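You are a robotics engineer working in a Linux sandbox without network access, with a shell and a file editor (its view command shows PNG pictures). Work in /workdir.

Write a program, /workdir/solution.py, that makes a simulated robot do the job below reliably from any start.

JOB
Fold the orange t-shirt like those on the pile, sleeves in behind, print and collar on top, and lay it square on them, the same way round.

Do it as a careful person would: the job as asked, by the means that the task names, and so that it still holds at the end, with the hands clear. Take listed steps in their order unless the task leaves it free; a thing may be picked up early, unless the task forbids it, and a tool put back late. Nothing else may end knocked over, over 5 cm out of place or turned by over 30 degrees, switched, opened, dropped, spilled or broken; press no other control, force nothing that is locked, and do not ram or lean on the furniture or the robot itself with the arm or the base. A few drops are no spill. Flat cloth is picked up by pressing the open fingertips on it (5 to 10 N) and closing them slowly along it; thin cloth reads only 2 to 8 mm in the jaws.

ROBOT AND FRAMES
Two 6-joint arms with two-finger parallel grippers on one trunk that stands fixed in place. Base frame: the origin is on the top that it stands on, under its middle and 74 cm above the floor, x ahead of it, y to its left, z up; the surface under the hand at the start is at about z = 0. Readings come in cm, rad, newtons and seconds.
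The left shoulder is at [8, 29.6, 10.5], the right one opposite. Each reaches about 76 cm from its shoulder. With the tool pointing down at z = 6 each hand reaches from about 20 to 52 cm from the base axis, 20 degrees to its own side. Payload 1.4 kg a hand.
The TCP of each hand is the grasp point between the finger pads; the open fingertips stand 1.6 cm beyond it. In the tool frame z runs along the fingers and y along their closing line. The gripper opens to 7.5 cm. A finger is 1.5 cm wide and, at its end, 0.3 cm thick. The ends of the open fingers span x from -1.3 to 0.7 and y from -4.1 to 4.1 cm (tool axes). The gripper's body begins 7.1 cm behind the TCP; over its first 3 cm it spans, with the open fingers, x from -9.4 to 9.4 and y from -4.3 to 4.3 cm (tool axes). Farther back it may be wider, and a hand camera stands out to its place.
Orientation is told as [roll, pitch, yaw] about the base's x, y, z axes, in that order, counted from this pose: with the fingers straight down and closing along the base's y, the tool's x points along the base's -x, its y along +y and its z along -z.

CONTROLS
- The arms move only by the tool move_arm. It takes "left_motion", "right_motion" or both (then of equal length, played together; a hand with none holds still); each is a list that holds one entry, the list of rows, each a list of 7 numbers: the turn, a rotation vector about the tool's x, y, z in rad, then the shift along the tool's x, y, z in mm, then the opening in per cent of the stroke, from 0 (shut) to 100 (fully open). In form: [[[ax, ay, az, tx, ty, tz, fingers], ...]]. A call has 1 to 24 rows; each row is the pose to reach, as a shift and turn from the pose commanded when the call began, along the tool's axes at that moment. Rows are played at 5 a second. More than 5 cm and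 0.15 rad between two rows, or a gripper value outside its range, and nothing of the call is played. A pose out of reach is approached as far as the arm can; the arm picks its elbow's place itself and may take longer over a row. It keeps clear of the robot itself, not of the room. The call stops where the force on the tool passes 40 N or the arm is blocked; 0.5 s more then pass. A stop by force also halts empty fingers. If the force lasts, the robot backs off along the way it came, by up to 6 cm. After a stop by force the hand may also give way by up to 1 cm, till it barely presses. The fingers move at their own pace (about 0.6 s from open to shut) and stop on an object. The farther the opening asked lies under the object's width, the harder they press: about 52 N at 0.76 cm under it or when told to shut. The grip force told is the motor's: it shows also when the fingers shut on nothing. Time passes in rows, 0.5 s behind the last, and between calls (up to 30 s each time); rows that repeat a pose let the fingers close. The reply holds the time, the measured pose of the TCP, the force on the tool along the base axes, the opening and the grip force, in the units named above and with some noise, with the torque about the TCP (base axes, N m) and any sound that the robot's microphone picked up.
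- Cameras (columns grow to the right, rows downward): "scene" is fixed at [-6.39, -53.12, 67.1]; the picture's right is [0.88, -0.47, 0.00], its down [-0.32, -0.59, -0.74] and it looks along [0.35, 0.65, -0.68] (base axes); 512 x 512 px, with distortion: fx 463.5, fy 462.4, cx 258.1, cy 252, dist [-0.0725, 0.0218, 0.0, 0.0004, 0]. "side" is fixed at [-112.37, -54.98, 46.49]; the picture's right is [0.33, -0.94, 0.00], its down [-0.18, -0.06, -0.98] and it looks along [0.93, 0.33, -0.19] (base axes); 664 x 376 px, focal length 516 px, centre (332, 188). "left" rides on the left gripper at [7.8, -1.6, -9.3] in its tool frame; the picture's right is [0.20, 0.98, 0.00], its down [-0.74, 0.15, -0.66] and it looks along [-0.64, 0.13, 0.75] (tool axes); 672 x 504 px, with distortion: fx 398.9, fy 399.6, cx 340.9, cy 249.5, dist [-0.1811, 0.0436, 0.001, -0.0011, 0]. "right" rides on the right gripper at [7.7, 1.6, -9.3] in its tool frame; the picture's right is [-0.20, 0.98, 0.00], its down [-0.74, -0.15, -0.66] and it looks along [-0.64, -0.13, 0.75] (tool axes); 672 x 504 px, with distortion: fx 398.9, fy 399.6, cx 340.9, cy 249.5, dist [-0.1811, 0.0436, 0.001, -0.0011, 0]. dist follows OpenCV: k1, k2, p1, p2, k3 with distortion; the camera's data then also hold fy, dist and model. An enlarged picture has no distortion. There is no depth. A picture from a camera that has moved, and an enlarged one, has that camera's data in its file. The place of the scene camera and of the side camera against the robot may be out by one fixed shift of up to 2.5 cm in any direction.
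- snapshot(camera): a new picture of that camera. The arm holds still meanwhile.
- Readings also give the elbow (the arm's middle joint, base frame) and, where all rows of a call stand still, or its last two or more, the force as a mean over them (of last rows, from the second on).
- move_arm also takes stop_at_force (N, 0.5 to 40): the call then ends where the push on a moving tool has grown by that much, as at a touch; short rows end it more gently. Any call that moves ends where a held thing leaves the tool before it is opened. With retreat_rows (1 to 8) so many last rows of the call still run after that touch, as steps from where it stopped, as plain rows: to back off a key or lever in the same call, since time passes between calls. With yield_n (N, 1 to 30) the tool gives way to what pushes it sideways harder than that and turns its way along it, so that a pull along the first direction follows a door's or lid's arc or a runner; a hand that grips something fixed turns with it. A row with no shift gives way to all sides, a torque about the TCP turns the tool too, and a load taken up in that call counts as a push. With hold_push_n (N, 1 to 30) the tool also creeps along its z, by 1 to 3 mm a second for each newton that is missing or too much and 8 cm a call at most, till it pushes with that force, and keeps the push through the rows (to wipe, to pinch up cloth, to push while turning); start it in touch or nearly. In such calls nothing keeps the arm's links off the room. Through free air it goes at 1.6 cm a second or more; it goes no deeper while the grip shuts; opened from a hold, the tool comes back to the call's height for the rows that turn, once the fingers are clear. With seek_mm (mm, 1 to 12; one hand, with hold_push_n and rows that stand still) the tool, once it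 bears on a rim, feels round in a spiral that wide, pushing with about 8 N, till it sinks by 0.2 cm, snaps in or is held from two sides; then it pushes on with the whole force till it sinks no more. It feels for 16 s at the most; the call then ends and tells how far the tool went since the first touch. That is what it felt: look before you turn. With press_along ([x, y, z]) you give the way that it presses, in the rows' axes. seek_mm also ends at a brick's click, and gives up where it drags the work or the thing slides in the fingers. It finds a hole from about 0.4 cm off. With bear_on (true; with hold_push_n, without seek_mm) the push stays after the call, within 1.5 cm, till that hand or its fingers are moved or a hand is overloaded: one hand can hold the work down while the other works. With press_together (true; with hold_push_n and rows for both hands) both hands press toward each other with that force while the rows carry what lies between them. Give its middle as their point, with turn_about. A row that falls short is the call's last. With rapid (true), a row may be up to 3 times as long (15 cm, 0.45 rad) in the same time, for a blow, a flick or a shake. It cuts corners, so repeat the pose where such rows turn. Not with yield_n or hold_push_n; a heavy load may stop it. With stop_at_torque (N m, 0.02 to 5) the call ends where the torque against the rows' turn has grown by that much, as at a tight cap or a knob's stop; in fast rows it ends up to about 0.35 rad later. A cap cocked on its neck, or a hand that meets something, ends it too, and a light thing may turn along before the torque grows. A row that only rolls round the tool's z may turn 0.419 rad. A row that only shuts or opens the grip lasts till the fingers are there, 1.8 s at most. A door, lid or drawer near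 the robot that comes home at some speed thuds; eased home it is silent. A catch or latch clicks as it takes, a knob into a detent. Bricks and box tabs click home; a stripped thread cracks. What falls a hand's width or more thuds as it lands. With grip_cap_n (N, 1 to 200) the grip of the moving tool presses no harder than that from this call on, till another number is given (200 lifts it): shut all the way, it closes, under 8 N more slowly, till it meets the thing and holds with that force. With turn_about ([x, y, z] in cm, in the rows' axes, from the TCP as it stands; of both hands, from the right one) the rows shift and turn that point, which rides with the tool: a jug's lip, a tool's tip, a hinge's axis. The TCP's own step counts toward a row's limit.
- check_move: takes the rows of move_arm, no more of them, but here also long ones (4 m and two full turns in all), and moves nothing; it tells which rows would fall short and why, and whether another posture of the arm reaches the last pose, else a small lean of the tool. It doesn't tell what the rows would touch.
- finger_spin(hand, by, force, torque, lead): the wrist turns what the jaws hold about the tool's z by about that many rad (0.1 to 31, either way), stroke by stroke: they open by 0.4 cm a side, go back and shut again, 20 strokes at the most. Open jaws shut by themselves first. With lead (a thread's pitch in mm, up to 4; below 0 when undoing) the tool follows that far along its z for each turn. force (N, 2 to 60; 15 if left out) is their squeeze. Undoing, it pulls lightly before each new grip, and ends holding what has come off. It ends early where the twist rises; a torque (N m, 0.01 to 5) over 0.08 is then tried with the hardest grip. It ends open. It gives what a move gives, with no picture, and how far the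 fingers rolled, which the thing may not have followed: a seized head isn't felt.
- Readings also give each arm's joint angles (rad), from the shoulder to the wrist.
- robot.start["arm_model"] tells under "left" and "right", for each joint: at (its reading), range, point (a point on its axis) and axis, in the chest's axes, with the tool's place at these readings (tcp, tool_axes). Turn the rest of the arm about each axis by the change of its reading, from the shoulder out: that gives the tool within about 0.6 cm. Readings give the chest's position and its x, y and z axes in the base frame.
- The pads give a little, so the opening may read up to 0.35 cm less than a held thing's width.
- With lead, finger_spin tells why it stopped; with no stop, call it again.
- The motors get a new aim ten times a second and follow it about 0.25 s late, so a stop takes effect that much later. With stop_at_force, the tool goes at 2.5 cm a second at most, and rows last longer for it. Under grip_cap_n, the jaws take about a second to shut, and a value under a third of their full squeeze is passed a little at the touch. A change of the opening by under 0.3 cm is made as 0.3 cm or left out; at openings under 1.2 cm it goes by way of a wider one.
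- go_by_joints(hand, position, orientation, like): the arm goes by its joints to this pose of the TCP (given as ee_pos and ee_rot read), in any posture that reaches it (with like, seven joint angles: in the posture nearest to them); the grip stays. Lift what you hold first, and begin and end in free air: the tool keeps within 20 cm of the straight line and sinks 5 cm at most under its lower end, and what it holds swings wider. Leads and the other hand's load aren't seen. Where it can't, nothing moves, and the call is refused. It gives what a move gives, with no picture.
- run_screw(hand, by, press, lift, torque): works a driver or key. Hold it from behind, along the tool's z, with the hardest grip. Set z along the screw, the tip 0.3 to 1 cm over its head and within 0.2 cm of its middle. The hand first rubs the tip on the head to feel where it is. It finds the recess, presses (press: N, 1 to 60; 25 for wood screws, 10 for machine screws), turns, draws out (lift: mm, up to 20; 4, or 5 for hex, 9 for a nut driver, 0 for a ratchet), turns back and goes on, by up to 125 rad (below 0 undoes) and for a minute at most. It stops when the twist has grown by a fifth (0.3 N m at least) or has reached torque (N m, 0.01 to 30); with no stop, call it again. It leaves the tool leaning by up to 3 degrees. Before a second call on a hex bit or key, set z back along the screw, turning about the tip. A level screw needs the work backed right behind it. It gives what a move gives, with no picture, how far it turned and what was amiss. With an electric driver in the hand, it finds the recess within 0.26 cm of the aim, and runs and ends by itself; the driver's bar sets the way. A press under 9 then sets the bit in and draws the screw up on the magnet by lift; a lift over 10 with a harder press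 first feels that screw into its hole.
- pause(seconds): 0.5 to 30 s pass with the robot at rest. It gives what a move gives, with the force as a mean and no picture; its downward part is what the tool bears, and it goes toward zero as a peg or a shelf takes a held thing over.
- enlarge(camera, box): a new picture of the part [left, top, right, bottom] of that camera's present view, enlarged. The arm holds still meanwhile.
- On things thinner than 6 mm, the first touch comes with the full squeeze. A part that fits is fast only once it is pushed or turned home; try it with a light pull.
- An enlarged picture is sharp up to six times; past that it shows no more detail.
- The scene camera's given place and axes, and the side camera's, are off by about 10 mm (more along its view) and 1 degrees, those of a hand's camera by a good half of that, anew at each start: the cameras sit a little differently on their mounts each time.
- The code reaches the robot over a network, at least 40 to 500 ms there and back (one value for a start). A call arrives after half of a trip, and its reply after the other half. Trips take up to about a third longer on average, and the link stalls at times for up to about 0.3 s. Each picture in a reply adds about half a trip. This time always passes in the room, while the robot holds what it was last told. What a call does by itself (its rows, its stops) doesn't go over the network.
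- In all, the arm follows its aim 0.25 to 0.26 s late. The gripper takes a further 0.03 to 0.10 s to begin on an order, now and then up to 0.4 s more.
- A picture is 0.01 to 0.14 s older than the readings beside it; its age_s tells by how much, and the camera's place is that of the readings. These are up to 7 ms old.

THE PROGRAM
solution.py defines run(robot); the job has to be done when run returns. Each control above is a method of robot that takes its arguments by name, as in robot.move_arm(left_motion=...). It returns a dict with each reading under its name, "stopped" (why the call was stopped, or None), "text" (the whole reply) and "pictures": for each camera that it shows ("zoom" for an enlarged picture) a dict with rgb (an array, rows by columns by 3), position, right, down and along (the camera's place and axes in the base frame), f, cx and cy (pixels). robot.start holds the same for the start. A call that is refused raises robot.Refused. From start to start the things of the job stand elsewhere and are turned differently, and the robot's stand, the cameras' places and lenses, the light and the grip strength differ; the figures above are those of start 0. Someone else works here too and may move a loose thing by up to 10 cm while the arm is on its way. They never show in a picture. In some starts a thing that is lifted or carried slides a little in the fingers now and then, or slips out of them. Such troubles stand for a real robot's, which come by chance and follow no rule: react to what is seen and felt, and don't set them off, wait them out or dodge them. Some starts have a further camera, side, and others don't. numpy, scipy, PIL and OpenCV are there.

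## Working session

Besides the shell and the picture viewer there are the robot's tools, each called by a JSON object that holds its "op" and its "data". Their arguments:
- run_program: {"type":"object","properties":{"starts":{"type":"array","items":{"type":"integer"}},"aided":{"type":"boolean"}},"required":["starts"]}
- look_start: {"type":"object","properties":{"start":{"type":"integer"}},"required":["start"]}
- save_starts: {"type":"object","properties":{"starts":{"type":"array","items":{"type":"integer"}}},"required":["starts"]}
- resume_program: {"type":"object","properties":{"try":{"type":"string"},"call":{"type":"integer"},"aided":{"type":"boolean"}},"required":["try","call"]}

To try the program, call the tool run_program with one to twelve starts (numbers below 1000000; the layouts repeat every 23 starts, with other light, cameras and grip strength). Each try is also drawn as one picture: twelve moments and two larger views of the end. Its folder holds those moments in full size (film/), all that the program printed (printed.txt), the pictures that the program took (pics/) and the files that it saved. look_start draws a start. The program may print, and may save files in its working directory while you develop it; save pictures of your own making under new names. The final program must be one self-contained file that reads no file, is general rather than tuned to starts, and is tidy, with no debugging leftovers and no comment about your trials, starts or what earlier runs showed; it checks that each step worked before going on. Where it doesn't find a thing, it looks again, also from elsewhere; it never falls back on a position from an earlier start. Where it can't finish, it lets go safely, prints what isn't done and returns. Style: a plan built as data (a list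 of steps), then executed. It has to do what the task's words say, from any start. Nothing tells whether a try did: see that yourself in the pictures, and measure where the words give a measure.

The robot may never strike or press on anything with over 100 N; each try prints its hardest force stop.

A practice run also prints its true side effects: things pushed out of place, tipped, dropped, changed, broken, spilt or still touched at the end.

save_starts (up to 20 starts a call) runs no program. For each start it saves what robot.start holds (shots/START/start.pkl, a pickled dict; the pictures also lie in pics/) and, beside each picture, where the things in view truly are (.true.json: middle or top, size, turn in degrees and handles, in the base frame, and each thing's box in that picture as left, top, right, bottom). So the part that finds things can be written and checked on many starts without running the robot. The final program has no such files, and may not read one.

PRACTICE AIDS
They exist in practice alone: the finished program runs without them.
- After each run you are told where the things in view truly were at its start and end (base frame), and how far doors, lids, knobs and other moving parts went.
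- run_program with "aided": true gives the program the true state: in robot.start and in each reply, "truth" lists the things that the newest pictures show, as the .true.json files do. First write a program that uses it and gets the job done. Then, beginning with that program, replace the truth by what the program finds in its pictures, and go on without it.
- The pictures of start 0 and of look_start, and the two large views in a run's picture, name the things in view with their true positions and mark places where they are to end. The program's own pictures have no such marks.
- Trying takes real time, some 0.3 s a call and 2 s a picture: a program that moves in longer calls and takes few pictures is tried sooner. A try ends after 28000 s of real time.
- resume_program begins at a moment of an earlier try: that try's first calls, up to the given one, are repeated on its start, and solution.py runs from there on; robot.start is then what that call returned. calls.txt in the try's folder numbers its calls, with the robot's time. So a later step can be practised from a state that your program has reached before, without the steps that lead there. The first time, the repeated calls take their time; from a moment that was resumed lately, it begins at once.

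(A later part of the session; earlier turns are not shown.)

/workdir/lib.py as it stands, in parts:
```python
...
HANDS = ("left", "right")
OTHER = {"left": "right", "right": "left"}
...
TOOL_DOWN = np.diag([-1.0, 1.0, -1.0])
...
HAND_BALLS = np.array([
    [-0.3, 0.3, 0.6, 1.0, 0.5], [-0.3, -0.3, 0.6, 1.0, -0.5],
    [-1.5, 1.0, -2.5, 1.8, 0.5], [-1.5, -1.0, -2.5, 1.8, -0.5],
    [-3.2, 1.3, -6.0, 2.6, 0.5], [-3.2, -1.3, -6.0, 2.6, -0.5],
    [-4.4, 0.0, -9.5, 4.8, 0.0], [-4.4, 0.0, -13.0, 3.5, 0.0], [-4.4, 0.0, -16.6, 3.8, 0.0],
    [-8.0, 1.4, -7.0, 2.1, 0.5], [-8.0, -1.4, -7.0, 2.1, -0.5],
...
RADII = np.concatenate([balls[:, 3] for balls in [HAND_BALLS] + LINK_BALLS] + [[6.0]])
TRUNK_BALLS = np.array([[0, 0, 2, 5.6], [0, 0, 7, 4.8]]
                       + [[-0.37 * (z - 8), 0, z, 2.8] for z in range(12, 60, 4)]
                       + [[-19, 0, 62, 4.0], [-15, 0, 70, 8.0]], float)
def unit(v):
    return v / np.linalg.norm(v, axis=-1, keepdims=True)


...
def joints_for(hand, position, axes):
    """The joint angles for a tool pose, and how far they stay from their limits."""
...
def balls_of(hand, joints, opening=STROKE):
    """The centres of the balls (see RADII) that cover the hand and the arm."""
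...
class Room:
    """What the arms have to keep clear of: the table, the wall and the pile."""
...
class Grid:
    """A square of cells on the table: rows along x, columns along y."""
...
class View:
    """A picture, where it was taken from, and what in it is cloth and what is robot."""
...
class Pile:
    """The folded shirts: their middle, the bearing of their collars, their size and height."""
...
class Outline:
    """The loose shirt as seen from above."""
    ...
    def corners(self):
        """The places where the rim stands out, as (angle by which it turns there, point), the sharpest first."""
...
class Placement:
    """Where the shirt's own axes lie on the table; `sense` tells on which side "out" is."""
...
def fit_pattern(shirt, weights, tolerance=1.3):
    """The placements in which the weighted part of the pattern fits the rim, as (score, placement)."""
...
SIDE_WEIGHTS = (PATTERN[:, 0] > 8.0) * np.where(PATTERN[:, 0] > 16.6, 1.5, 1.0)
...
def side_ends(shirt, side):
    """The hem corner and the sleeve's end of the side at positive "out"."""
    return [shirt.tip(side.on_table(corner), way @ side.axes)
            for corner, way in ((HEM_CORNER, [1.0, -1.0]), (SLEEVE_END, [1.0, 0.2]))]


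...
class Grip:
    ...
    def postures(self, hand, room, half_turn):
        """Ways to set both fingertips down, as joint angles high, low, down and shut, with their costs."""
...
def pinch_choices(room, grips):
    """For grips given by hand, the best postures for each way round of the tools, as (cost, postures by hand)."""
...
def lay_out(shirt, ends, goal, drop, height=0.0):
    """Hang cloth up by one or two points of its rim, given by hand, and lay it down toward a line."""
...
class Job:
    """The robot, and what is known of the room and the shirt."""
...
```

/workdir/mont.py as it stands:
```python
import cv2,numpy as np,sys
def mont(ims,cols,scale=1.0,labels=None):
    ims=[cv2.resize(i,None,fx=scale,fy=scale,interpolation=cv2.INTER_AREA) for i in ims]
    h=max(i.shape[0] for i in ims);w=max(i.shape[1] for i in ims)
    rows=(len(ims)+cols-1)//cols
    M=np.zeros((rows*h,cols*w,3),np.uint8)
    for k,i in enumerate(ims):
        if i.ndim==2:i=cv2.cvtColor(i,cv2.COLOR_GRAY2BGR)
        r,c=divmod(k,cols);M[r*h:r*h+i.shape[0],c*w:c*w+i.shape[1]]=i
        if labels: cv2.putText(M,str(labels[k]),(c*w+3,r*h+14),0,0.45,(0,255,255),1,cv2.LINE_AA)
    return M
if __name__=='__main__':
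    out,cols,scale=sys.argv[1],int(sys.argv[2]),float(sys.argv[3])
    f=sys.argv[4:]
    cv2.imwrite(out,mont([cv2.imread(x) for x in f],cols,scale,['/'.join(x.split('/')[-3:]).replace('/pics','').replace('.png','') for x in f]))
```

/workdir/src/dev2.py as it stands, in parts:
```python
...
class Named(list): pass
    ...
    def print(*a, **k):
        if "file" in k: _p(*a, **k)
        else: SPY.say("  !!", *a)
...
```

View /workdir/v/m.png

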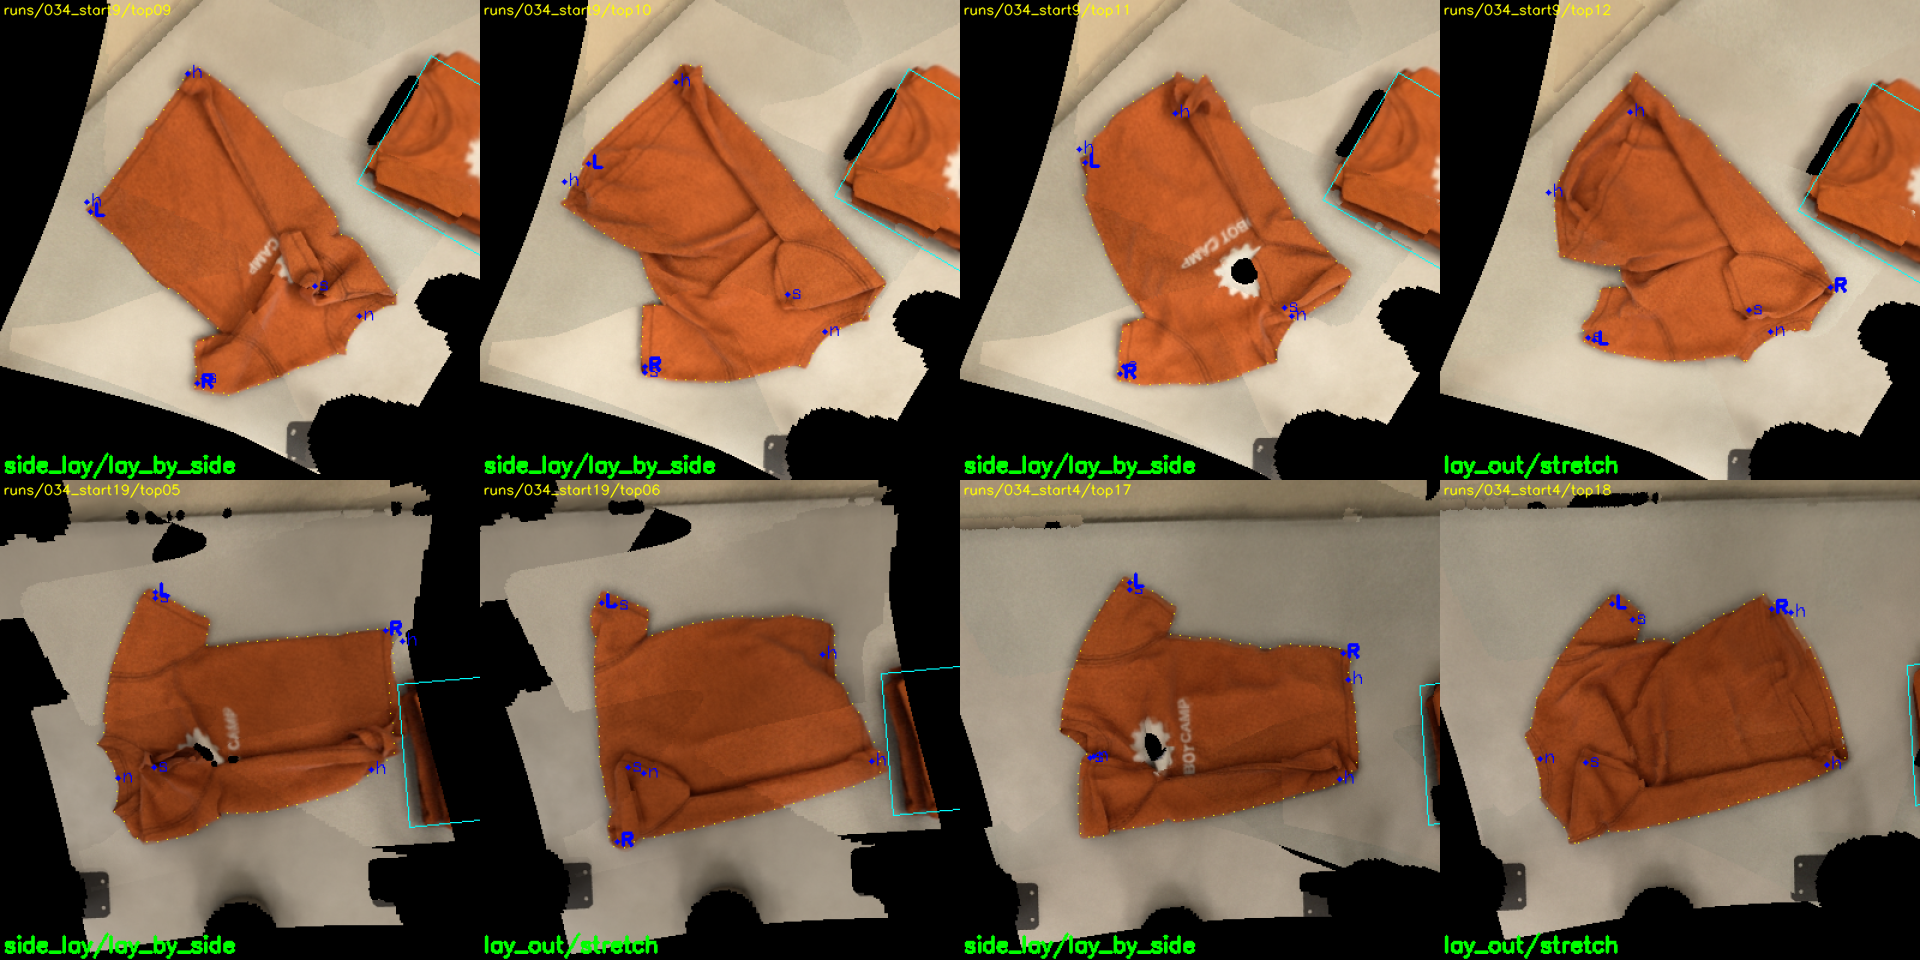

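```bash
cd /workdir && cat src/p5_eyes.py | sed -n 1,330p | awk '/^class Outline/,0'; cat src/e5.py | sed -n 1,50p
```

```text
class Outline:
    """The loose shirt as seen from above."""

    def __init__(self, views, grid, pile, height=0.4):
        self.views, self.grid, self.height = views, grid, height
        cloth, seen = cloth_map(views, grid, height, pile)
        nearest = ndimage.distance_transform_edt(~seen, return_indices=True)
        cloth = (cloth[tuple(nearest[1])] > 0.5) & (nearest[0] * grid.cell < 6)
        parts = blobs(ndimage.binary_fill_holes(grown(shrunk(cloth, 1), 1)), 150 / grid.cell ** 2)
        if not parts:
            raise Failure("the shirt is not to be seen")
        self.mask = parts[0]
        self.print = self.mask & seen & ~cloth
        self.print_area = self.print.sum() * grid.cell ** 2
        self.area, self.centre = self.mask.sum() * grid.cell ** 2, grid.points[self.mask].mean(0)
        self.depth = grid.cell * (ndimage.distance_transform_edt(self.mask)
                                  - ndimage.distance_transform_edt(~self.mask))
        self.outward = -unit(np.stack(np.gradient(ndimage.gaussian_filter(self.depth, 0.6 / grid.cell)), -1) + 1e-9)
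        rim = max(cv2.findContours(self.mask.astype(np.uint8), cv2.RETR_EXTERNAL, cv2.CHAIN_APPROX_NONE)[0], key=len)
        self.rim = grid.points[rim[:, 0, 1], rim[:, 0, 0]]
        self.unseen = self.rim[~shrunk(seen, 2)[rim[:, 0, 1], rim[:, 0, 0]]]

    def nearest(self, point):
        return self.rim[np.linalg.norm(self.rim - point, axis=1).argmin()]

    def tip(self, near, way):
        """The point of the rim near a place that stands out farthest in a direction."""
        return self.rim[((self.rim - near) @ unit(way) - 0.06 * ((self.rim - near) ** 2).sum(1)).argmax()]

    def inward(self, point, radius=5.0):
        """The way from a point of the rim into the cloth."""
        points = self.grid.points[self.mask]
        distance = np.linalg.norm(points - point, axis=1)
        return unit(points[distance < distance.min() + radius].mean(0) - point)

    def emblem(self):
        """The middle of the round print on folded cloth, if it shows."""
        parts = blobs(shrunk(self.print, 1.0 / self.grid.cell), 12 / self.grid.cell ** 2)
        if not parts:
            return None
        middle = self.grid.points[parts[0]].mean(0)
        grid = Grid(middle, 8.0, 0.2)
        cloth, _ = cloth_map(self.views, grid, print_height(self.views, middle, self.height + 1.5))
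        white = ndimage.gaussian_filter((1 - cloth) * (self.grid.read(self.depth, grid.points) > 1.0), 2.0 / grid.cell)
        return grid.points[white > 0.9 * white.max()].mean(0)

    def corners(self):
        """The places where the rim stands out, as (angle by which it turns there, point), the sharpest first."""
        tips, corners = self.rim[(self.rim @ heading(np.radians(np.arange(0, 360, 3))).T).argmax(0)], []
        while len(tips):
            near = np.linalg.norm(tips[:, None] - tips, axis=-1) < 4.0
            group = near[near.sum(1).argmax()]
            corners.append((np.radians(3) * group.sum(), self.nearest(tips[group].mean(0))))
            tips = tips[~group]
        return corners

    def rectangle(self, like):
        """The placement and the size of the rectangle that the cloth fills, turned about like another."""
        centre, angle, size = fit_rectangle(self.grid.points[self.mask], like.collar)
        return Placement(centre - size[1] / 2 * heading(angle), angle, like.sense), size


def ring(centre, radius):
    around = heading(np.arange(12) * np.pi / 6)
    return centre + radius * np.concatenate([around, 0.5 * around[::2]])


class Eyes:
    """Points the hands' cameras and takes pictures."""

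    def __init__(self, robot, arms):
        self.robot, self.arms = robot, arms
        self.mount, self.stations = {}, {}
        self.mount_error = dict.fromkeys(HANDS, np.zeros(6))
        for hand in HANDS:
            view = View(robot.start["pictures"][hand], hand, None)
            position, axes = arms.read_pose(hand)
            self.mount[hand] = axes.T @ (view.place - position), axes.T @ view.frame
            joints = arms.random.uniform([-2.45, -0.7, 0.6, 0.0, -1.2, -1.95], [2.45, 1.0, 2.4, 1.44, 1.2, 1.95], (90000, 6))
            place, frame = self.camera_at(hand, joints)
            good = (SIDE[hand] * joints[:, 0] > -1.45) & (frame[:, 2, 2] < -0.6) & (pose_of(hand, joints)[0][:, 2] > 15)
            self.stations[hand] = joints[good], place[good], frame[good]

    def camera_at(self, hand, joints):
        position, axes = pose_of(hand, joints)
        error = self.mount_error[hand]
        return (position + axes @ (self.mount[hand][0] + error[:3]),
                axes @ Rotation.from_rotvec(error[3:]).as_matrix() @ self.mount[hand][1])

    def take(self, cameras):
        """Views from cameras, once the arms have come to rest."""
        self.arms.reading = self.robot.pause(seconds=0.6)
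        return [self.view_from(camera) for camera in cameras]

    def view_from(self, camera):
        joints = {hand: self.arms.measured_joints(hand) for hand in HANDS}
        view = View(self.robot.snapshot(camera=camera)["pictures"][camera], camera, joints)
        if camera in HANDS:
            axes = view.frame @ self.mount[camera][1].T
            joints[camera] = (joints_for(camera, view.place - axes @ self.mount[camera][0], axes)[0]
                              + self.arms.misread[camera])
            view.place, view.frame = self.camera_at(camera, joints[camera])
        own = {hand: len(HAND_BALLS) if hand == camera else 0 for hand in HANDS}
        view.sort_pixels(np.concatenate([balls_of(hand, joints[hand])[own[hand]:] for hand in HANDS] + [TRUNK_BALLS[:, :3]]),
                         np.concatenate([RADII[own[hand]:] + 1.0 for hand in HANDS] + [TRUNK_BALLS[:, 3]]))
        return view

    def correct(self, errors, views):
        """Allow for the errors that were found, from now on and in views taken before."""
        for hand, error in errors.items():
            self.arms.misread[hand] = self.arms.misread[hand] + error[:6]
            self.arms.joints[hand] = self.arms.joints[hand] + error[:6]
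            self.mount_error[hand] = self.mount_error[hand] + error[6:]
            for view in views:
                view.joints[hand] = view.joints[hand] + error[:6]
                if view.camera == hand:
                    view.place, view.frame = self.camera_at(hand, view.joints[hand])

    def viewpoints(self, hand, points, distance, weights=None, other=None):
        """Joint angles from which a camera sees points steeply and past the robot, the best first.

        With them come their costs and the points that are hidden from each."""
        joints, place, frame = self.stations[hand]
        points = at_height(points, 0.0)
        weights = np.ones(len(points)) if weights is None else weights
        toward = np.average(points, 0, weights) - place
        ray = unit(toward)
        cost = (4.0 * (1 + ray[:, 2]) + 2.0 * (np.linalg.norm(toward, axis=1) / distance - 1) ** 2
                + 0.05 * np.linalg.norm((joints - self.arms.joints[hand]) * TRAVEL_WEIGHTS, axis=1)
                + 9.0 * ((ray * frame[:, :, 2]).sum(1) < 0.85))
        best = np.argsort(cost)[:1200]
        joints, place, frame, cost = joints[best], place[best], frame[best], cost[best]
        seen = (points - place[:, None]) @ frame
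        seen = seen[..., :2] / np.maximum(seen[..., 2:], 1e-3)
        balls = balls_of(hand, joints)
        hidden = (inside(gripper_outline(hand), seen) | (np.abs(seen) > [0.88, 0.62]).any(-1)
                  | shaded(place, points, balls[:, -8:], RADII[-8:])
                  | shaded(place, points, TRUNK_BALLS[:, :3], TRUNK_BALLS[:, 3] - 1.5))
        if other is not None:
            others = balls_of(OTHER[hand], other)
            hidden |= shaded(place, points, others, RADII)
            cost += (np.maximum(5.0 - gap(balls, RADII, others, RADII), 0)
                     + 3.0 * shaded(self.camera_at(OTHER[hand], other)[0], points, balls, RADII).mean(1))
        cost += 3.0 * np.average(hidden, 1, weights) + self.arms.room.crowding(balls, 10.0, 2.5)
        order = np.argsort(cost)
        return joints[order], cost[order], hidden[order]

    def visit(self, hand, joints, points):
        """Take a picture from joint angles, with the other arm out of the way."""
        parked = self.arms.parking(OTHER[hand], np.concatenate([balls_of(hand, joints), at_height(points, 15.0)]),
                                   np.concatenate([RADII, np.full(len(points), -4.0)]))
        self.arms.travel({hand: joints, OTHER[hand]: parked}, dict.fromkeys(HANDS, STROKE))
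        return self.take([hand])[0]

    def look_around(self, hand, points, count, distance=38.0, variety=2.0):
        """Pictures of the same points from postures that differ from each other."""
        joints, cost, _ = self.viewpoints(hand, points, distance)
        chosen = [joints[0]]
        while len(chosen) < count + 4:
            apart = np.linalg.norm((joints[:, None] - chosen) * [1, 1.5, 1.5, 1, 1.5, 0.8], axis=-1).min(1)
            chosen.append(joints[(cost - np.minimum(apart, variety) + 9 * (apart == 0)).argmin()])
        views, chosen, spare = [], chosen[:count], chosen[count:]
        while chosen:
            chosen.sort(key=lambda posture: -np.linalg.norm(posture - self.arms.joints[hand]))
            try:
                views.append(self.visit(hand, chosen.pop(), points))
            except Failure:
                if not spare:
                    raise
                chosen.append(spare.pop(0))
        return views

    def overlook(self, points):
        """Pictures from both hands that show points between them."""
        def plan(hand, chance):
            joints, cost, hidden = self.viewpoints(hand, points, 50.0)
            apart = np.linalg.norm(balls_of(hand, joints)[..., :2] - ARM_BASE[OTHER[hand]], axis=-1).min(1)
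            first = (cost - 0.03 * apart + chance * self.arms.random.random(len(cost))).argmin()
            second, more, _ = self.viewpoints(OTHER[hand], points, 50.0, 0.15 + hidden[first], joints[first])
            return cost[first] + more[0], {hand: joints[first], OTHER[hand]: second[0]}

        for chance in (0.0, 3.0, 10.0):
            with contextlib.suppress(Failure):
                self.arms.travel(min((plan(hand, chance) for hand in HANDS), key=lambda plan: plan[0])[1],
                                 dict.fromkeys(HANDS, STROKE))
                return self.take(HANDS)
        raise Failure("the cameras cannot be brought over the table")

    def outline(self, expected, height=0.4):
        """Look at the shirt, expected around some points, till all its rim has been seen."""
        views = []
        for _ in range(3):
            views += self.overlook(expected[::1 + len(expected) // 40])
            shirt = Outline(views, Grid((28, 0), 58, 0.25), self.arms.room.pile, height)
            if len(shirt.unseen) < 12:
                break
            expected = shirt.unseen[::len(shirt.unseen) // 10]
            expected = np.concatenate([expected + step for step in 3.0 * heading(np.arange(3) * 2.1)])
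        return shirt


def shaded(place, points, balls, radii):
    """Which points lie behind balls, seen from a place; either may come as many at once."""
    rays, toward = unit(points - place[..., None, :]), balls - place[..., None, :]
    reach = np.sqrt(np.maximum((toward ** 2).sum(-1) - (radii + 1.5) ** 2, 1.0))
    return (rays @ np.swapaxes(toward, -1, -2) > reach[..., None, :]).any(-1)


def nearest_hand(point):
    return min(HANDS, key=lambda hand: np.linalg.norm(point - ARM_BASE[hand]))


def survey(arms, eyes):
    """Find the wall, the table's edges, the errors of the readings, the pile and the shirt."""
    room, grid = arms.room, Grid((15, -5), 75, 0.5)

    def measure_room(margin):
        walls, room.edges = find_table(views)
        room.walls = [(normal, offset - margin) for normal, offset in walls]

    def cloth_patches():
        cloth = cloth_map(views, grid, 3.0)[0] > 0.5
        return [grid.points[part] for part in blobs(cloth & (room.clearance(grid.points) > 0), 40 / grid.cell ** 2)]

    views = eyes.take(("scene",) + HANDS)
    for roll in (-0.6, 0.6):
        arms.play({hand: [np.array([arms.joints[hand][0], -0.35, 1.6, 1.4, 0.0, roll])] for hand in HANDS})
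        views += eyes.take(HANDS)
    measure_room(4.0)
    views += eyes.overlook(ring(np.array([20.0, 0.0]), 26.0))
    measure_room(4.0)
    patches = cloth_patches()
    if not patches:
        raise Failure("there is no shirt on the table")
    middle = min((patch.mean(0) for patch in patches), key=lambda point: np.linalg.norm(point - [15, 0]))
    for distance in (38.0, 44.0, 33.0):
        sample = [view for hand in HANDS for view in eyes.look_around(hand, ring(middle, 12.0), 7, distance)]
        errors, misfit = find_errors(sample)
        if misfit < 4.0:
            break
    else:
        raise Failure("the cameras' pictures do not agree")
    views = views[1:] + sample
    eyes.correct(errors, views)
    spots = [middle + [20, 0]] + [base + 30 * way for base in ARM_BASE.values() for way in heading(np.arange(8) * np.pi / 4)]
    while not room.pile:
        measure_room(0.0)
        cloth, seen = cloth_map(views, grid, 3.0)
        wanted = (room.clearance(grid.points) > 3) * (~seen + 3.0 * (cloth > 0.5) * (np.linalg.norm(grid.points - middle, axis=-1) > 18))
        spots.sort(key=lambda spot: wanted[np.linalg.norm(grid.points - spot, axis=-1) < 18].sum())
        if not spots:
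            raise Failure("there is no pile of folded shirts")
        spot = spots.pop()
        near = np.linalg.norm(grid.points - spot, axis=-1) < 25
        spot = np.average(grid.points[near], 0, wanted[near] + 1e-6)
        views += eyes.look_around(nearest_hand(spot), ring(spot, 18.0), 2, 46.0)
        room.pile = find_pile(views, grid)
    measure_room(0.0)
    return middle

class Grip:
    def __init__(self, point, closing, slack=0.3, opening=4.0, height=0.0, shift=0.0, goal=None, turn=0.0):
        self.goal, self.turn = goal, turn
        self.point, self.closing, self.slack, self.opening, self.height, self.shift = np.asarray(point)[:2], unit(np.asarray(closing, float)), slack, opening, height, shift
def edge_grip(edge, inward, bite=2.5, opening=4.0, **k):
    return Grip(edge + (bite - opening / 2) * inward, inward, opening=opening, shift=0.35 * opening, **k)
def tipped(way, angle):
    """Turn that swings down-pointing fingers toward a level direction."""
    return Rotation.from_rotvec(angle * np.array([way[1], -way[0], 0.0])).as_matrix()
def upright(R):
    ax = np.cross(R[:, 2], -UP) + 1e-9; return Rotation.from_rotvec(unit(ax) * np.arccos(np.clip(-R[2, 2], -1, 1))).as_matrix() @ R
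def snap(arms, *cams):
    for c in cams: arms.robot.snapshot(camera=c)
def pinch(arms, grips, force=4.0):
    cost, grips = arms.share_out(grips); cost, ways = arms.pinch_plan(grips)
    if not ways: raise Failure("no way to pinch")
    for h in grips:
        if len(grips) == 1: arms.make_way(OTHER[h], balls_of(h, np.array([*ways[h], arms.joints[h]])), RADII, 14)
    arms.travel({h: w[0] for h, w in ways.items()}, {h: g.opening for h, g in grips.items()})
    arms.play({h: [w[1]] for h, w in ways.items()}); arms.trim(grips)
    arms.play({h: [w[2], w[2] + push_offset(h, w[2], -force * UP)] for h, w in ways.items()}, 8.0)
    snap(arms, *grips); end = {}
    for h, g in grips.items():
        p, R = pose_of(h, ways[h][2]); end[h] = joints_for(h, p + at_height(g.shift * g.closing, 0.0), R)[0]
    arms.play({h: [j + push_offset(h, j, -(force + 2) * UP)] for h, j in end.items()}, openings=dict.fromkeys(grips, 0.0), rows=7)
    arms.play({h: [j, j + (ways[h][1] - ways[h][2]) / 2] for h, j in end.items()})
    snap(arms, *grips)
    if min(arms.width(h) for h in grips) < 0.08: raise Failure("empty")
    return {h: (tip_of(h, j)[0], upright(tip_of(h, j)[1])) for h, j in end.items()}
def release(arms, hands, op=2.5):
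    snap(arms, *hands)
    arms.play({}, openings=dict.fromkeys(hands, op), rows=1)
    P = {h: arms.pose(h) for h in hands}
    arms.carry({h: [(p - 4 * R[:, 2], R), (p - 5 * R[:, 2] + 4 * UP, R)] for h, (p, R) in P.items()}, 12)
def fold_over(arms, held, line, out, tilt=0.8, top=9.0, land=1.2):
    paths = {}
    for h, (p, R) in held.items():
        rad = (p[:2] - line) @ out
        paths[h] = [(at_height(p[:2] - rad * (1 - np.cos(a)) * out, land + min(0.8 * rad, top) * np.sin(a)), tipped(out, tilt * min(a / 2.2, 1)) @ R) for a in np.linspace(0, np.pi, 6)[1:]]
        if len(held) == 1: arms.make_way(OTHER[h], np.array([q + 8 * UP for q, _ in paths[h]]), 10.0)
    arms.carry(paths, 14); release(arms, held)
def rectangle(s, along):
    pts = s.grid.points[s.mask]; a = bearing(along) + np.radians(np.arange(-20, 20, 0.5))
    lo, hi = np.percentile(pts @ heading(np.r_[a - np.pi / 2, a]).T, [2, 98], axis=0).reshape(2, 2, -1)
    i = (hi - lo).prod(0).argmin(); ax = heading(np.array([a[i] - np.pi / 2, a[i]]))
    return (lo + hi)[:, i] / 2 @ ax, ax, (hi - lo)[:, i] / 0.96
def variant():
    for i in range(99):
        try: os.mkdir("/tmp/var/%d" % i); return i
```

```bash
cd /workdir && cat > st.py <<'E'
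from lib import *
import pickle,glob,re,os
np.set_printoptions(precision=1, suppress=True, linewidth=200)
def load(d,n):
    o=pickle.load(open('runs/%s/state%02d.pkl'%(d,n),'rb'))
    views=[View.__new__(View) for _ in o['views']]
    for v,x in zip(views,o['views']): vars(v).update(x)
    p=Pile(*o['pile']); h=o['height']
    s=Outline(views,Grid(p.centre,32,0.25),None,h) if h>p.top else Outline(views,Grid((28,0),58,0.25),p,h)
    return o,s
def from_mask(mask,pr,grid):
    s=Outline.__new__(Outline); s.grid=grid; s.mask=mask; s.print=pr; s.print_area=pr.sum()*grid.cell**2; s.height=0.4
    s.area,s.centre=mask.sum()*grid.cell**2,grid.points[mask].mean(0)
    s.depth=grid.cell*(ndimage.distance_transform_edt(mask)-ndimage.distance_transform_edt(~mask))
    s.outward=-unit(np.stack(np.gradient(ndimage.gaussian_filter(s.depth,0.6/grid.cell)),-1)+1e-9)
    rim=max(cv2.findContours(mask.astype(np.uint8),cv2.RETR_EXTERNAL,cv2.CHAIN_APPROX_NONE)[0],key=len)
    s.rim=grid.points[rim[:,0,1],rim[:,0,0]]; return s
G=Grid((28,0),58,0.25)
def moves(d):
    out={}; n=None
    for l in open('runs/%s/brief.txt'%d):
        m=re.match(r'LOOK (\d+)',l)
        if m: n=int(m.group(1)); out[n]=dict(name='-',grips={},broke=False,line='')
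        if l.startswith('  >'): out[n].update(name=l.split()[1],line=l,grips={h:np.array(list(map(float,p.split()))) for h,p in re.findall(r' ([LR])\[([^\]]*)\]',l)})
        if l.startswith('  !!') and n is not None: out[n]['broke']=True
    return out
def states(run):
    f='cache/st_%s.pkl'%run
    if not os.path.exists(f):
        R=[]
        for d in sorted([os.path.basename(d) for d in glob.glob('runs/%s_start*'%run)],key=lambda d:int(d.split('start')[1])):
            M=moves(d)
            for n in M:
                if n and M[n-1]['broke'] and M[n]['broke']: continue
                o,s=load(d,n)
                if s.grid.points.shape!=G.points.shape: continue
                R.append(dict(d=d,n=n,mask=np.packbits(s.mask),pr=np.packbits(s.print),truth=o['truth'],by=M.get(n-1),next=M[n]))
        pickle.dump(R,open(f,'wb'))
    return pickle.load(open(f,'rb'))
def outline(r):
    sh=G.points.shape[:2]; u=lambda m:np.unpackbits(m)[:sh[0]*sh[1]].reshape(sh).astype(bool)
    return from_mask(u(r['mask']),u(r['pr']),G)
E
cat > t20.py <<'E'
from st import *
import sys
R=states(sys.argv[1]); print(len(R)); print({k:v for k,v in R[5]['truth'].items()})
last=None; line=''
for r in R:
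    s=outline(r); K=np.array(r['truth']['own_corners'])[:,:2]
    C=[p for a,p in s.corners() if a>0.45]
    ex=''.join(c if np.linalg.norm(np.array(C)-k,axis=1).min()<4 else '.' for c,k in zip('aBbA',K))
    sc,side=fit_pattern(s,SIDE_WEIGHTS)[0]; e=side_ends(s,side)
    lab=lambda p:('aBbA'[np.linalg.norm(K-p,axis=1).argmin()] if np.linalg.norm(K-p,axis=1).min()<5 else 'n' if np.linalg.norm(np.array(r['truth']['neck'][:2])-p)<7.5 else '-')
    if r['d']!=last: print(line); line=r['d'][9:]+':'; last=r['d']
    nx=r['next']; nm={'lay_out/string_out':'S','lay_out/stretch':'E' if ' 29.0 cost' in nx['line'] else 'C','lay_out/lay_by_side':'T','side_lay/lay_by_side':'L'}.get(nx['name'],nx['name'])
    line+=' [%s %s%02d] %s(%s)%s'%(ex,lab(e[0])+lab(e[1]),100*sc,nm,''.join(lab(p) for p in nx['grips'].values()),'!'*nx['broke'])
print(line)
E
time python3 t20.py 034
```

```text
181
{'name': 'orange t-shirt', 'centre': [27.3, -0.1, 0.5], 'corners': [[27.8, -29.2, 1.8], [47.1, 10.2, 0.7], [16.0, 23.0, 1.4], [0.8, -10.4, 0.7]], 'top_z': 3.0, 'own_corners': [[27.8, -29.2, 1.8], [2.2, -10.8, 0.9], [15.7, 22.6, 2.1], [31.8, 3.8, 0.2]], 'lies_open': 0.82, 'neck': [39.3, 17.3, 0.2]}

0: [..b. nb15] S(-)! [..b. nb14] S(-) [.Bb. --28] S(b) [..b. b-52] E(b-) [aBbA b-51] C(bB) [aBb. Bb69] C(a-) [aBb. Bb84] T(Bb) [aBb. Bb85] L(Bb) [.B.A -A46] C(Aa) [aB.A aA69] C(a-)! [aB.A aA67] S(-) [.... --35] S(-) [a.b. -n41] E(ab) [..bA -b53] C(-A) [..bA -b52] C(Ab) [aBbA bB64] L(bB)! [..bA -A58] -()
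1: [..b. nb17] S(-) [.Bb. --20] S(b) [a.b. ba40] E(b-) [a.b. ab38] C(b-) [aBbA bB66] L(bB) [...A aA46] C(-A) [..b. --49] C(bn) [.Bb. Bb46] S(B) [.Bb. Bb43] S(n) [a... -a34] E(n-) [.B.. n-46] C(B-) [aBb. Bb57] C(b-) [aB.. Aa56] S(a) [a... a-62] L(a-) [...A -A44] C(-A) [aB.A A-41] -()
2: [..b. -b20] S(-) [..b. --24] S(b) [.BbA bB64] L(bB) [...A -A49] C(-A) [..b. -A54] L(-A) [..b. -b50] C(-b) [..b. -b61] L(-b) [..bA b-29] C(nA) [a..A aA66] L(aA) [a.b. a-55] L(a-) [aBb. Bb81] L(Bb) [a..A aA53] C(-A) [aB.A Aa60] L(Aa) [..bA Bb62] C(-A) [.BbA Bb73] -()
3: [..b. -b19] S(-)! [.Bb. --12] S(-) [..b. --21] S(b) [..bA b-38] E(bA) [..bA Ab46] C(A-) [.B.A -A48] C(AB) [.BbA Bb57] S(b) [..b. --30] S(-)! [aBb. bB14] S(a) [..bA --34] E(b-) [..b. b-48] C(b-) [...A -A52] -()
4: [..b. -b15] S(-) [..b. --40] S(b) [..bA b-25] E(Ab) [..bA Ab57] C(B-) [..bA bn34] C(--)! [..bA -A41] C(An) [...A aA48] S(a) [...A aA43] S(n) [..b. n-36] E(n-)! [.... nB32] E(n-) [aB.A Aa44] C(aA) [aB.A aA84] L(aA)! [aB.A aA86] L(aA) [a.b. Bb78] L(Bb) [aB.. -a50] C(aA) [a... A-38] C(-n) [.B.. -n48] S(a) [..b. --41] -()
5: [..b. -b21] S(-)! [.BbA bB09] S(-) [aB.A Aa41] S(B) [.BbA Bb43] C(-b) [.BbA b-38] S(B) [.BbA --22] S(-) [..b. bA15] E(b-) [.BbA b-47] C(bB)! [.BbA b-51] C(B-) [.BbA Bb52] C(bB) [.Bb. Bb83] L(Bb) [aB.A -A49] C(Ba) [a... -B60] L(-B)! [a... --63] L(-B) [a.bA -b45] C(A-) [aB.A aA60] T(aA) [a.b. Aa51] -()
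6: [..b. -b20] S(-) [.Bb. -B15] S(b) [.Bb. B-31] E(b-) [aBbA B-47] S(a) [a..A aA50] S(n) [.B.. --42] E(nB) [aB.A aA83] L(aA) [aBb. -a40] C(bB) [aBb. Bb56] L(Bb)! [aBb. Bb67] L(Bb) [a..A --53] -()
9: [.... --07] S(-) [.Bb. --37] S(b) [..bA b-25] E(bA) [..bA -A41] C(A-) [...A -A56] C(--)! [...A -A51] C(--) [a..A Aa61] L(Aa)! [a..A aA59] T(aA) [a..A aA79] L(aA) [aBb. Bb65] L(Bb) [aB.A aA63] L(aA) [.Bb. Bb59] L(Bb) [a..A n-45] C(-A) [a..A --53] C(a-) [..b. -b56] T(-b) [..b. -b53] C(an) [a.b. -a55] -()
10: [..b. nb04] S(-) [...A -n27] S(b) [.... n-29] E(n-)! [.... n-28] E(n-) [.BbA n-44] C(nB) [aB.A aA71] L(aA) [aBb. a-48] C(-b) [.Bb. bB55] L(bB) [...A -A52] C(-A) [..bA -b59] C(bn) [..bA Bb37] S(B) [.... -b45] S(n) [aB.. --32] -()
13: [..b. -b19] S(n) [aB.. nB36] S(a) [a... a-34] E(an) [aB.. -B55] L(bB) [a.bA aA88] S(A)! [a.bA aA88] C(b-) [a.bA -b64] L(-b) [...A a-33] C(-A) [aB.A Aa66] L(Aa) [.B.A -A42] C(A-) [.Bb. Bb70] L(Bb) [.B.A -B48] C(BA) [.BbA Bb73] C(BA) [.Bb. Bb79] S(b) [.Bb. b-33] S(a) [..bA --30] -()
16: [..b. -b17] S(-) [.Bb. -n29] S(b) [..b. bB34] E(b-) [aBb. A-42] C(aB) [...A -A55] L(-A)! [.Bb. Bb35] S(n) [.B.. AB38] S(B) [..b. --48] E(B-) [aB.A B-56] L(B-) [.Bb. B-30] C(nb) [aBbA Aa50] C(Ba) [aBb. Bb70] S(A) [.... B-34] S(B) [.B.A B-25] -()
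19: [..b. -b12] S(-) [..b. --32] S(b) [..b. b-45] E(b-) [a.bA b-53] C(a-) [a..A aA63] L(aA) [.Bb. Bb91] L(Bb) [.B.A A-43] C(A-) [a.bA Aa57] L(Aa) [.BbA Bb75] C(b-) [..bA b-52] C(A-) [aB.A aA53] S(b) [..bA b-44] S(A) [.B.A Aa48] E(AB) [.B.A BA51] C(An) [a.bA aA77] -()
real	1m31.114s
user	1m40.340s
sys	0m8.881s
```

```bash
cd /workdir && cat > t21.py <<'E'
from st import *
import sys
def log(d):
    f=open('runs/%s/log.pkl'%d,'rb')
    while True:
        try: yield pickle.load(f)
        except EOFError: return
seen=set()
for d in sorted(os.path.basename(d) for d in glob.glob('runs/%s_start*'%sys.argv[1])):
    for i,(name,k,r,tag) in enumerate(log(d)):
        for l in r['text'].split('\n'):
            m=re.search(r'(left|right) hand out of reach.*?\(row \d+: ([^;)]*)',l) or re.search(r'\((left|right) hand\): (the arm was blocked[^;]*)',l)
            if not m: continue
            h=m.group(1); J={x:joints_for(x,np.array(r[x+'_ee_pos']),Rotation.from_euler('xyz',r[x+'_ee_rot']).as_matrix()@TOOL_DOWN)[0] for x in HANDS}
            key=(d,h,tuple(np.round(J[h]*1.5)))
            if key in seen: continue
            seen.add(key)
            B={x:balls_of(x,J[x],r[x+'_width']) for x in HANDS}
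            def g(a,ra,b,rb):
                D=np.linalg.norm(a[:,None]-b,axis=-1)-ra[:,None]-rb; i,j=np.unravel_index(D.argmin(),D.shape); return '%.1f(%d,%d)'%(D.min(),i,j)
            n=len(HAND_BALLS)
            print(d[9:],i,h[0],m.group(2)[-14:],np.array(r[h+'_ee_pos']),np.array2string(J[h],precision=2),'trunk',g(B[h],RADII,TRUNK_BALLS[:,:3],TRUNK_BALLS[:,3]),'self',g(B[h][:n],RADII[:n],B[h][-5:],RADII[-5:]),'other',g(B[h],RADII,B[OTHER[h]],RADII), J[OTHER[h]] if 'other' in l else '')
E
python3 t21.py 034; ls -la probe_samples.pkl; sed -n 1,30p src/e10.py
```

```text
0 297 l m is stretched [ 59.1 -11.5   3.2] [-0.7   1.15  0.66  0.5  -0.07  0.9 ] trunk 19.0(21,1) self 21.8(8,0) other 5.6(14,13) 
13 123 l  the other arm [31.9 24.  37.4] [ 0.29 -0.39  1.49  1.38 -0.61 -1.76] trunk 19.0(23,0) self 15.9(8,0) other 1.4(2,13) [1.2 0.7 0.8 1.  0.3 0.3]
13 123 r  the other arm [18.8 20.8 19. ] [1.2  0.66 0.8  1.05 0.33 0.32] trunk 13.5(17,6) self 13.4(11,0) other 1.4(13,2) [ 0.3 -0.4  1.5  1.4 -0.6 -1.8]
16 138 r m this posture [ 29.4 -19.3   3.2] [ 0.32 -0.05  2.24  0.81 -0.07  1.12] trunk 17.7(11,1) self 12.8(11,3) other 9.9(13,13) 
3 78 r e robot's body [23.5 26.2  5.7] [ 1.39  1.09  0.54  0.99 -0.61  0.64] trunk 5.9(17,4) self 19.3(8,0) other 1.2(13,20) 
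3 196 r  the other arm [21.9 25.4  5.9] [ 1.41  1.02  0.65  0.93 -0.44  0.09] trunk 5.8(17,5) self 15.9(11,0) other 0.1(13,20) [ 2.  -0.3  1.6  1.3 -0.  -0. ]
3 223 l  the other arm [-2.1 49.8 26.1] [ 2.   -0.37  1.6   1.4  -0.02 -0.08] trunk 19.0(23,0) self 5.6(11,1) other 2.5(20,13) [ 1.4  1.1  0.6  1.  -0.5  0.4]
3 240 r  the other arm [ 25.5 -11.7  10.8] [ 0.67  0.08  1.8   1.22 -0.01  0.56] trunk 16.9(11,1) self 9.7(11,2) other 4.3(14,0) [-0.6  0.1  1.2  1.1 -0.8 -2. ]
3 257 r  the other arm [24.  15.3 17.6] [ 1.35  0.72  0.71  1.32 -0.65  0.72] trunk 10.0(17,6) self 14.0(11,0) other 0.5(13,19) [ 2.  -0.3  1.6  1.3 -0.  -0. ]
4 134 r e robot's body [ 11.1 -16.7   3.2] [ 1.3  -0.42  2.51  1.    0.14 -0.95] trunk 6.9(10,1) self 3.0(11,3) other 8.0(13,13) 
4 146 l e robot's body [ 10.4 -16.6   4.1] [-1.39  0.87  0.91  1.34  0.02 -1.29] trunk 7.1(18,5) self 16.6(8,0) other 2.5(13,21) 
4 158 l e robot's body [ 10.3 -17.1   5.9] [-1.49  0.43  1.64  0.48  0.03 -0.  ] trunk 1.8(11,1) self 21.1(8,0) other 3.3(10,22) 
4 273 l e robot's body [12.  16.6  1.9] [-1.4  -0.35  2.54  0.93  0.    0.94] trunk 5.7(9,1) self 3.5(5,3) other 18.5(13,11) 
5 76 r  the other arm [22.4 22.2 13.9] [ 1.38  0.76  0.83  0.94 -0.44  0.19] trunk 8.6(17,6) self 16.2(11,0) other -1.1(10,3) [ 0.  -0.7  1.9  1.3  0.   0.1]
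5 198 l e robot's body [ 6.  15.6  5.3] [-0.96 -0.26  2.45  1.14 -0.3  -0.87] trunk 8.0(1,0) self 2.0(4,3) other 10.3(13,14) 
5 273 l e robot's body [ 6.7 14.7  2.1] [-1.61 -0.39  2.54  0.9  -0.13  0.91] trunk 2.2(9,1) self 2.8(11,3) other 14.8(13,13) 
6 191 r e robot's body [  4.6 -13.5   4.2] [ 1.24 -0.46  2.54  1.08  0.15  1.78] trunk 3.3(11,3) self 0.7(10,3) other 16.2(13,13) 
6 251 r e robot's body [  4.9 -13.3   2.7] [ 1.23 -0.4   2.57  0.99  0.14  1.69] trunk 3.7(11,3) self 1.8(10,3) other 16.2(13,13) 
9 139 l e robot's body [ 12.3 -17.7   4.7] [-1.54  0.6   1.39  0.78  0.49 -0.94] trunk 2.9(11,1) self 19.9(8,0) other 2.3(5,22) 
-rw-r--r-- 1 agent agent 1771593 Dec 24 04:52 probe_samples.pkl
BASE = "017_start2"
def go(r, arms, eyes):
    V = variant(); r.say("variant", V, time.ctime()); pile = arms.room.pile
    r.tag = "look0"; s = eyes.outline(np.array([[36 + x, y] for x in (-13, 0, 13) for y in np.linspace(-28, 23, 5)])); r.tag = "pile"
    keep = s.views; s.views = eyes.look_around("right", ring(pile.centre, 15.0), 2, 40.0); draw(s, "top8.png", grid=Grid(pile.centre, 20, 0.1), height=4.1); r.tag = "work"
    c, ax, size = rectangle(s, heading(1.57)); r.say("rect", c, np.degrees(bearing(ax[1])), size)
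    def rim(p): return s.rim[np.linalg.norm(s.rim - p, axis=1).argmin()]
    top = ((s.rim - c) @ ax[1]).max()
    E = {h: rim(c + [-SIDE[h] * size[0] / 2, top - 24.5] @ ax) for h in HANDS}
    move = Move(arms.room, [delivery(E, bearing(ax[1]), pile.centre - 9 * pile.axes[1] - 4 * pile.axes[0], pile.collar + 0.2, 4.1)])
    pinch(arms, move); follow(arms, move.route, 6); r.tr(); release(arms, HANDS)
    r.tag = "after"; s.views = eyes.look_around("right", ring(pile.centre, 15.0), 2, 40.0); r.tr(); snap(arms, "scene")
    draw(s, "top9.png", grid=Grid(pile.centre, 20, 0.1), height=6)
```

```bash
cd /workdir && cat >> st.py <<'E'
def room_for(o):
    room=Room(); room.walls,room.edges=o['walls']; room.pile=Pile(*o['pile']); return room
def thaw(x):
    if isinstance(x, tuple) and isinstance(x[0], str): return (Placement if x[0] == "P" else Form)(*thaw(x[1:]))
    if isinstance(x, dict): return {k: thaw(v) for k, v in x.items()}
    return type(x)(thaw(v) for v in x) if isinstance(x, (list, tuple)) else x
def job_for(d,n):
    o,s=load(d,n); job=Job.__new__(Job); job.room=room_for(o); job.shirt=s; job.random=np.random.default_rng(0); vars(job).update(thaw(o['job'])); job.o=o; return job
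E
cat > t22.py <<'E'
from st import *
for d,n in (('0',5),('0',9),('13',4),('13',12),('13',13),('16',11),('19',8),('19',14),('2',14)):
    job=job_for('034_start'+d,n); s=job.shirt; sc,side=fit_pattern(s,SIDE_WEIGHTS)[0]; e=side_ends(s,side)
    print(d,n,'%.2f'%sc,e,end=' ')
    for hands in (HANDS,HANDS[::-1]):
        g=lay_out(s,dict(zip(hands,e)),Placement((12,0),1.57,-1),24.)[0]
        print(hands[0][0]+hands[1][0],[sum(len(g[h].postures(h,job.room,k)[0]) for k in (0,1)) for h in hands],len(list(pinch_choices(job.room,g))),end=' | ')
    print()
E
python3 t22.py; rm -f v/m.png; python3 mont.py v/m.png 8 0.6 runs/034_start0/top{05,09}.png runs/034_start13/top{04,12,13}.png runs/034_start16/top11.png runs/034_start19/top{08,14}.png
```

```text
0 5 0.70 [array([  0.2, -10.5]), array([15.8, 24. ])] lr [0, 11] 0 | rl [5, 0] 0 | 
0 9 0.69 [array([ 48.2, -33. ]), array([63.8, -4.2])] lr [0, 0] 0 | rl [35, 0] 0 | 
13 4 0.88 [array([34., -4.]), array([13.2, 26.8])] lr [63, 7] 0 | rl [106, 0] 0 | 
13 12 0.73 [array([13.8, 43. ]), array([45. , 31.2])] lr [38, 0] 0 | rl [0, 88] 0 | 
13 13 0.80 [array([17.2, 43.5]), array([48.8, 26.2])] lr [88, 0] 0 | rl [0, 89] 0 | 
16 11 0.71 [array([10.8, 16.5]), array([48.8, 17.8])] lr [85, 0] 0 | rl [55, 0] 0 | 
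19 8 0.75 [array([24.8, 21.2]), array([56. ,  8.2])] lr [78, 0] 0 | rl [8, 6] 0 | 
19 14 0.78 [array([45.5, 23. ]), array([ 8.5, 16. ])] lr [67, 45] 4 | rl [0, 70] 0 | 
2 14 0.73 [array([18.2, 25.2]), array([50., 10.])] lr [15, 0] 0 | rl [2, 28] 0 | 
```

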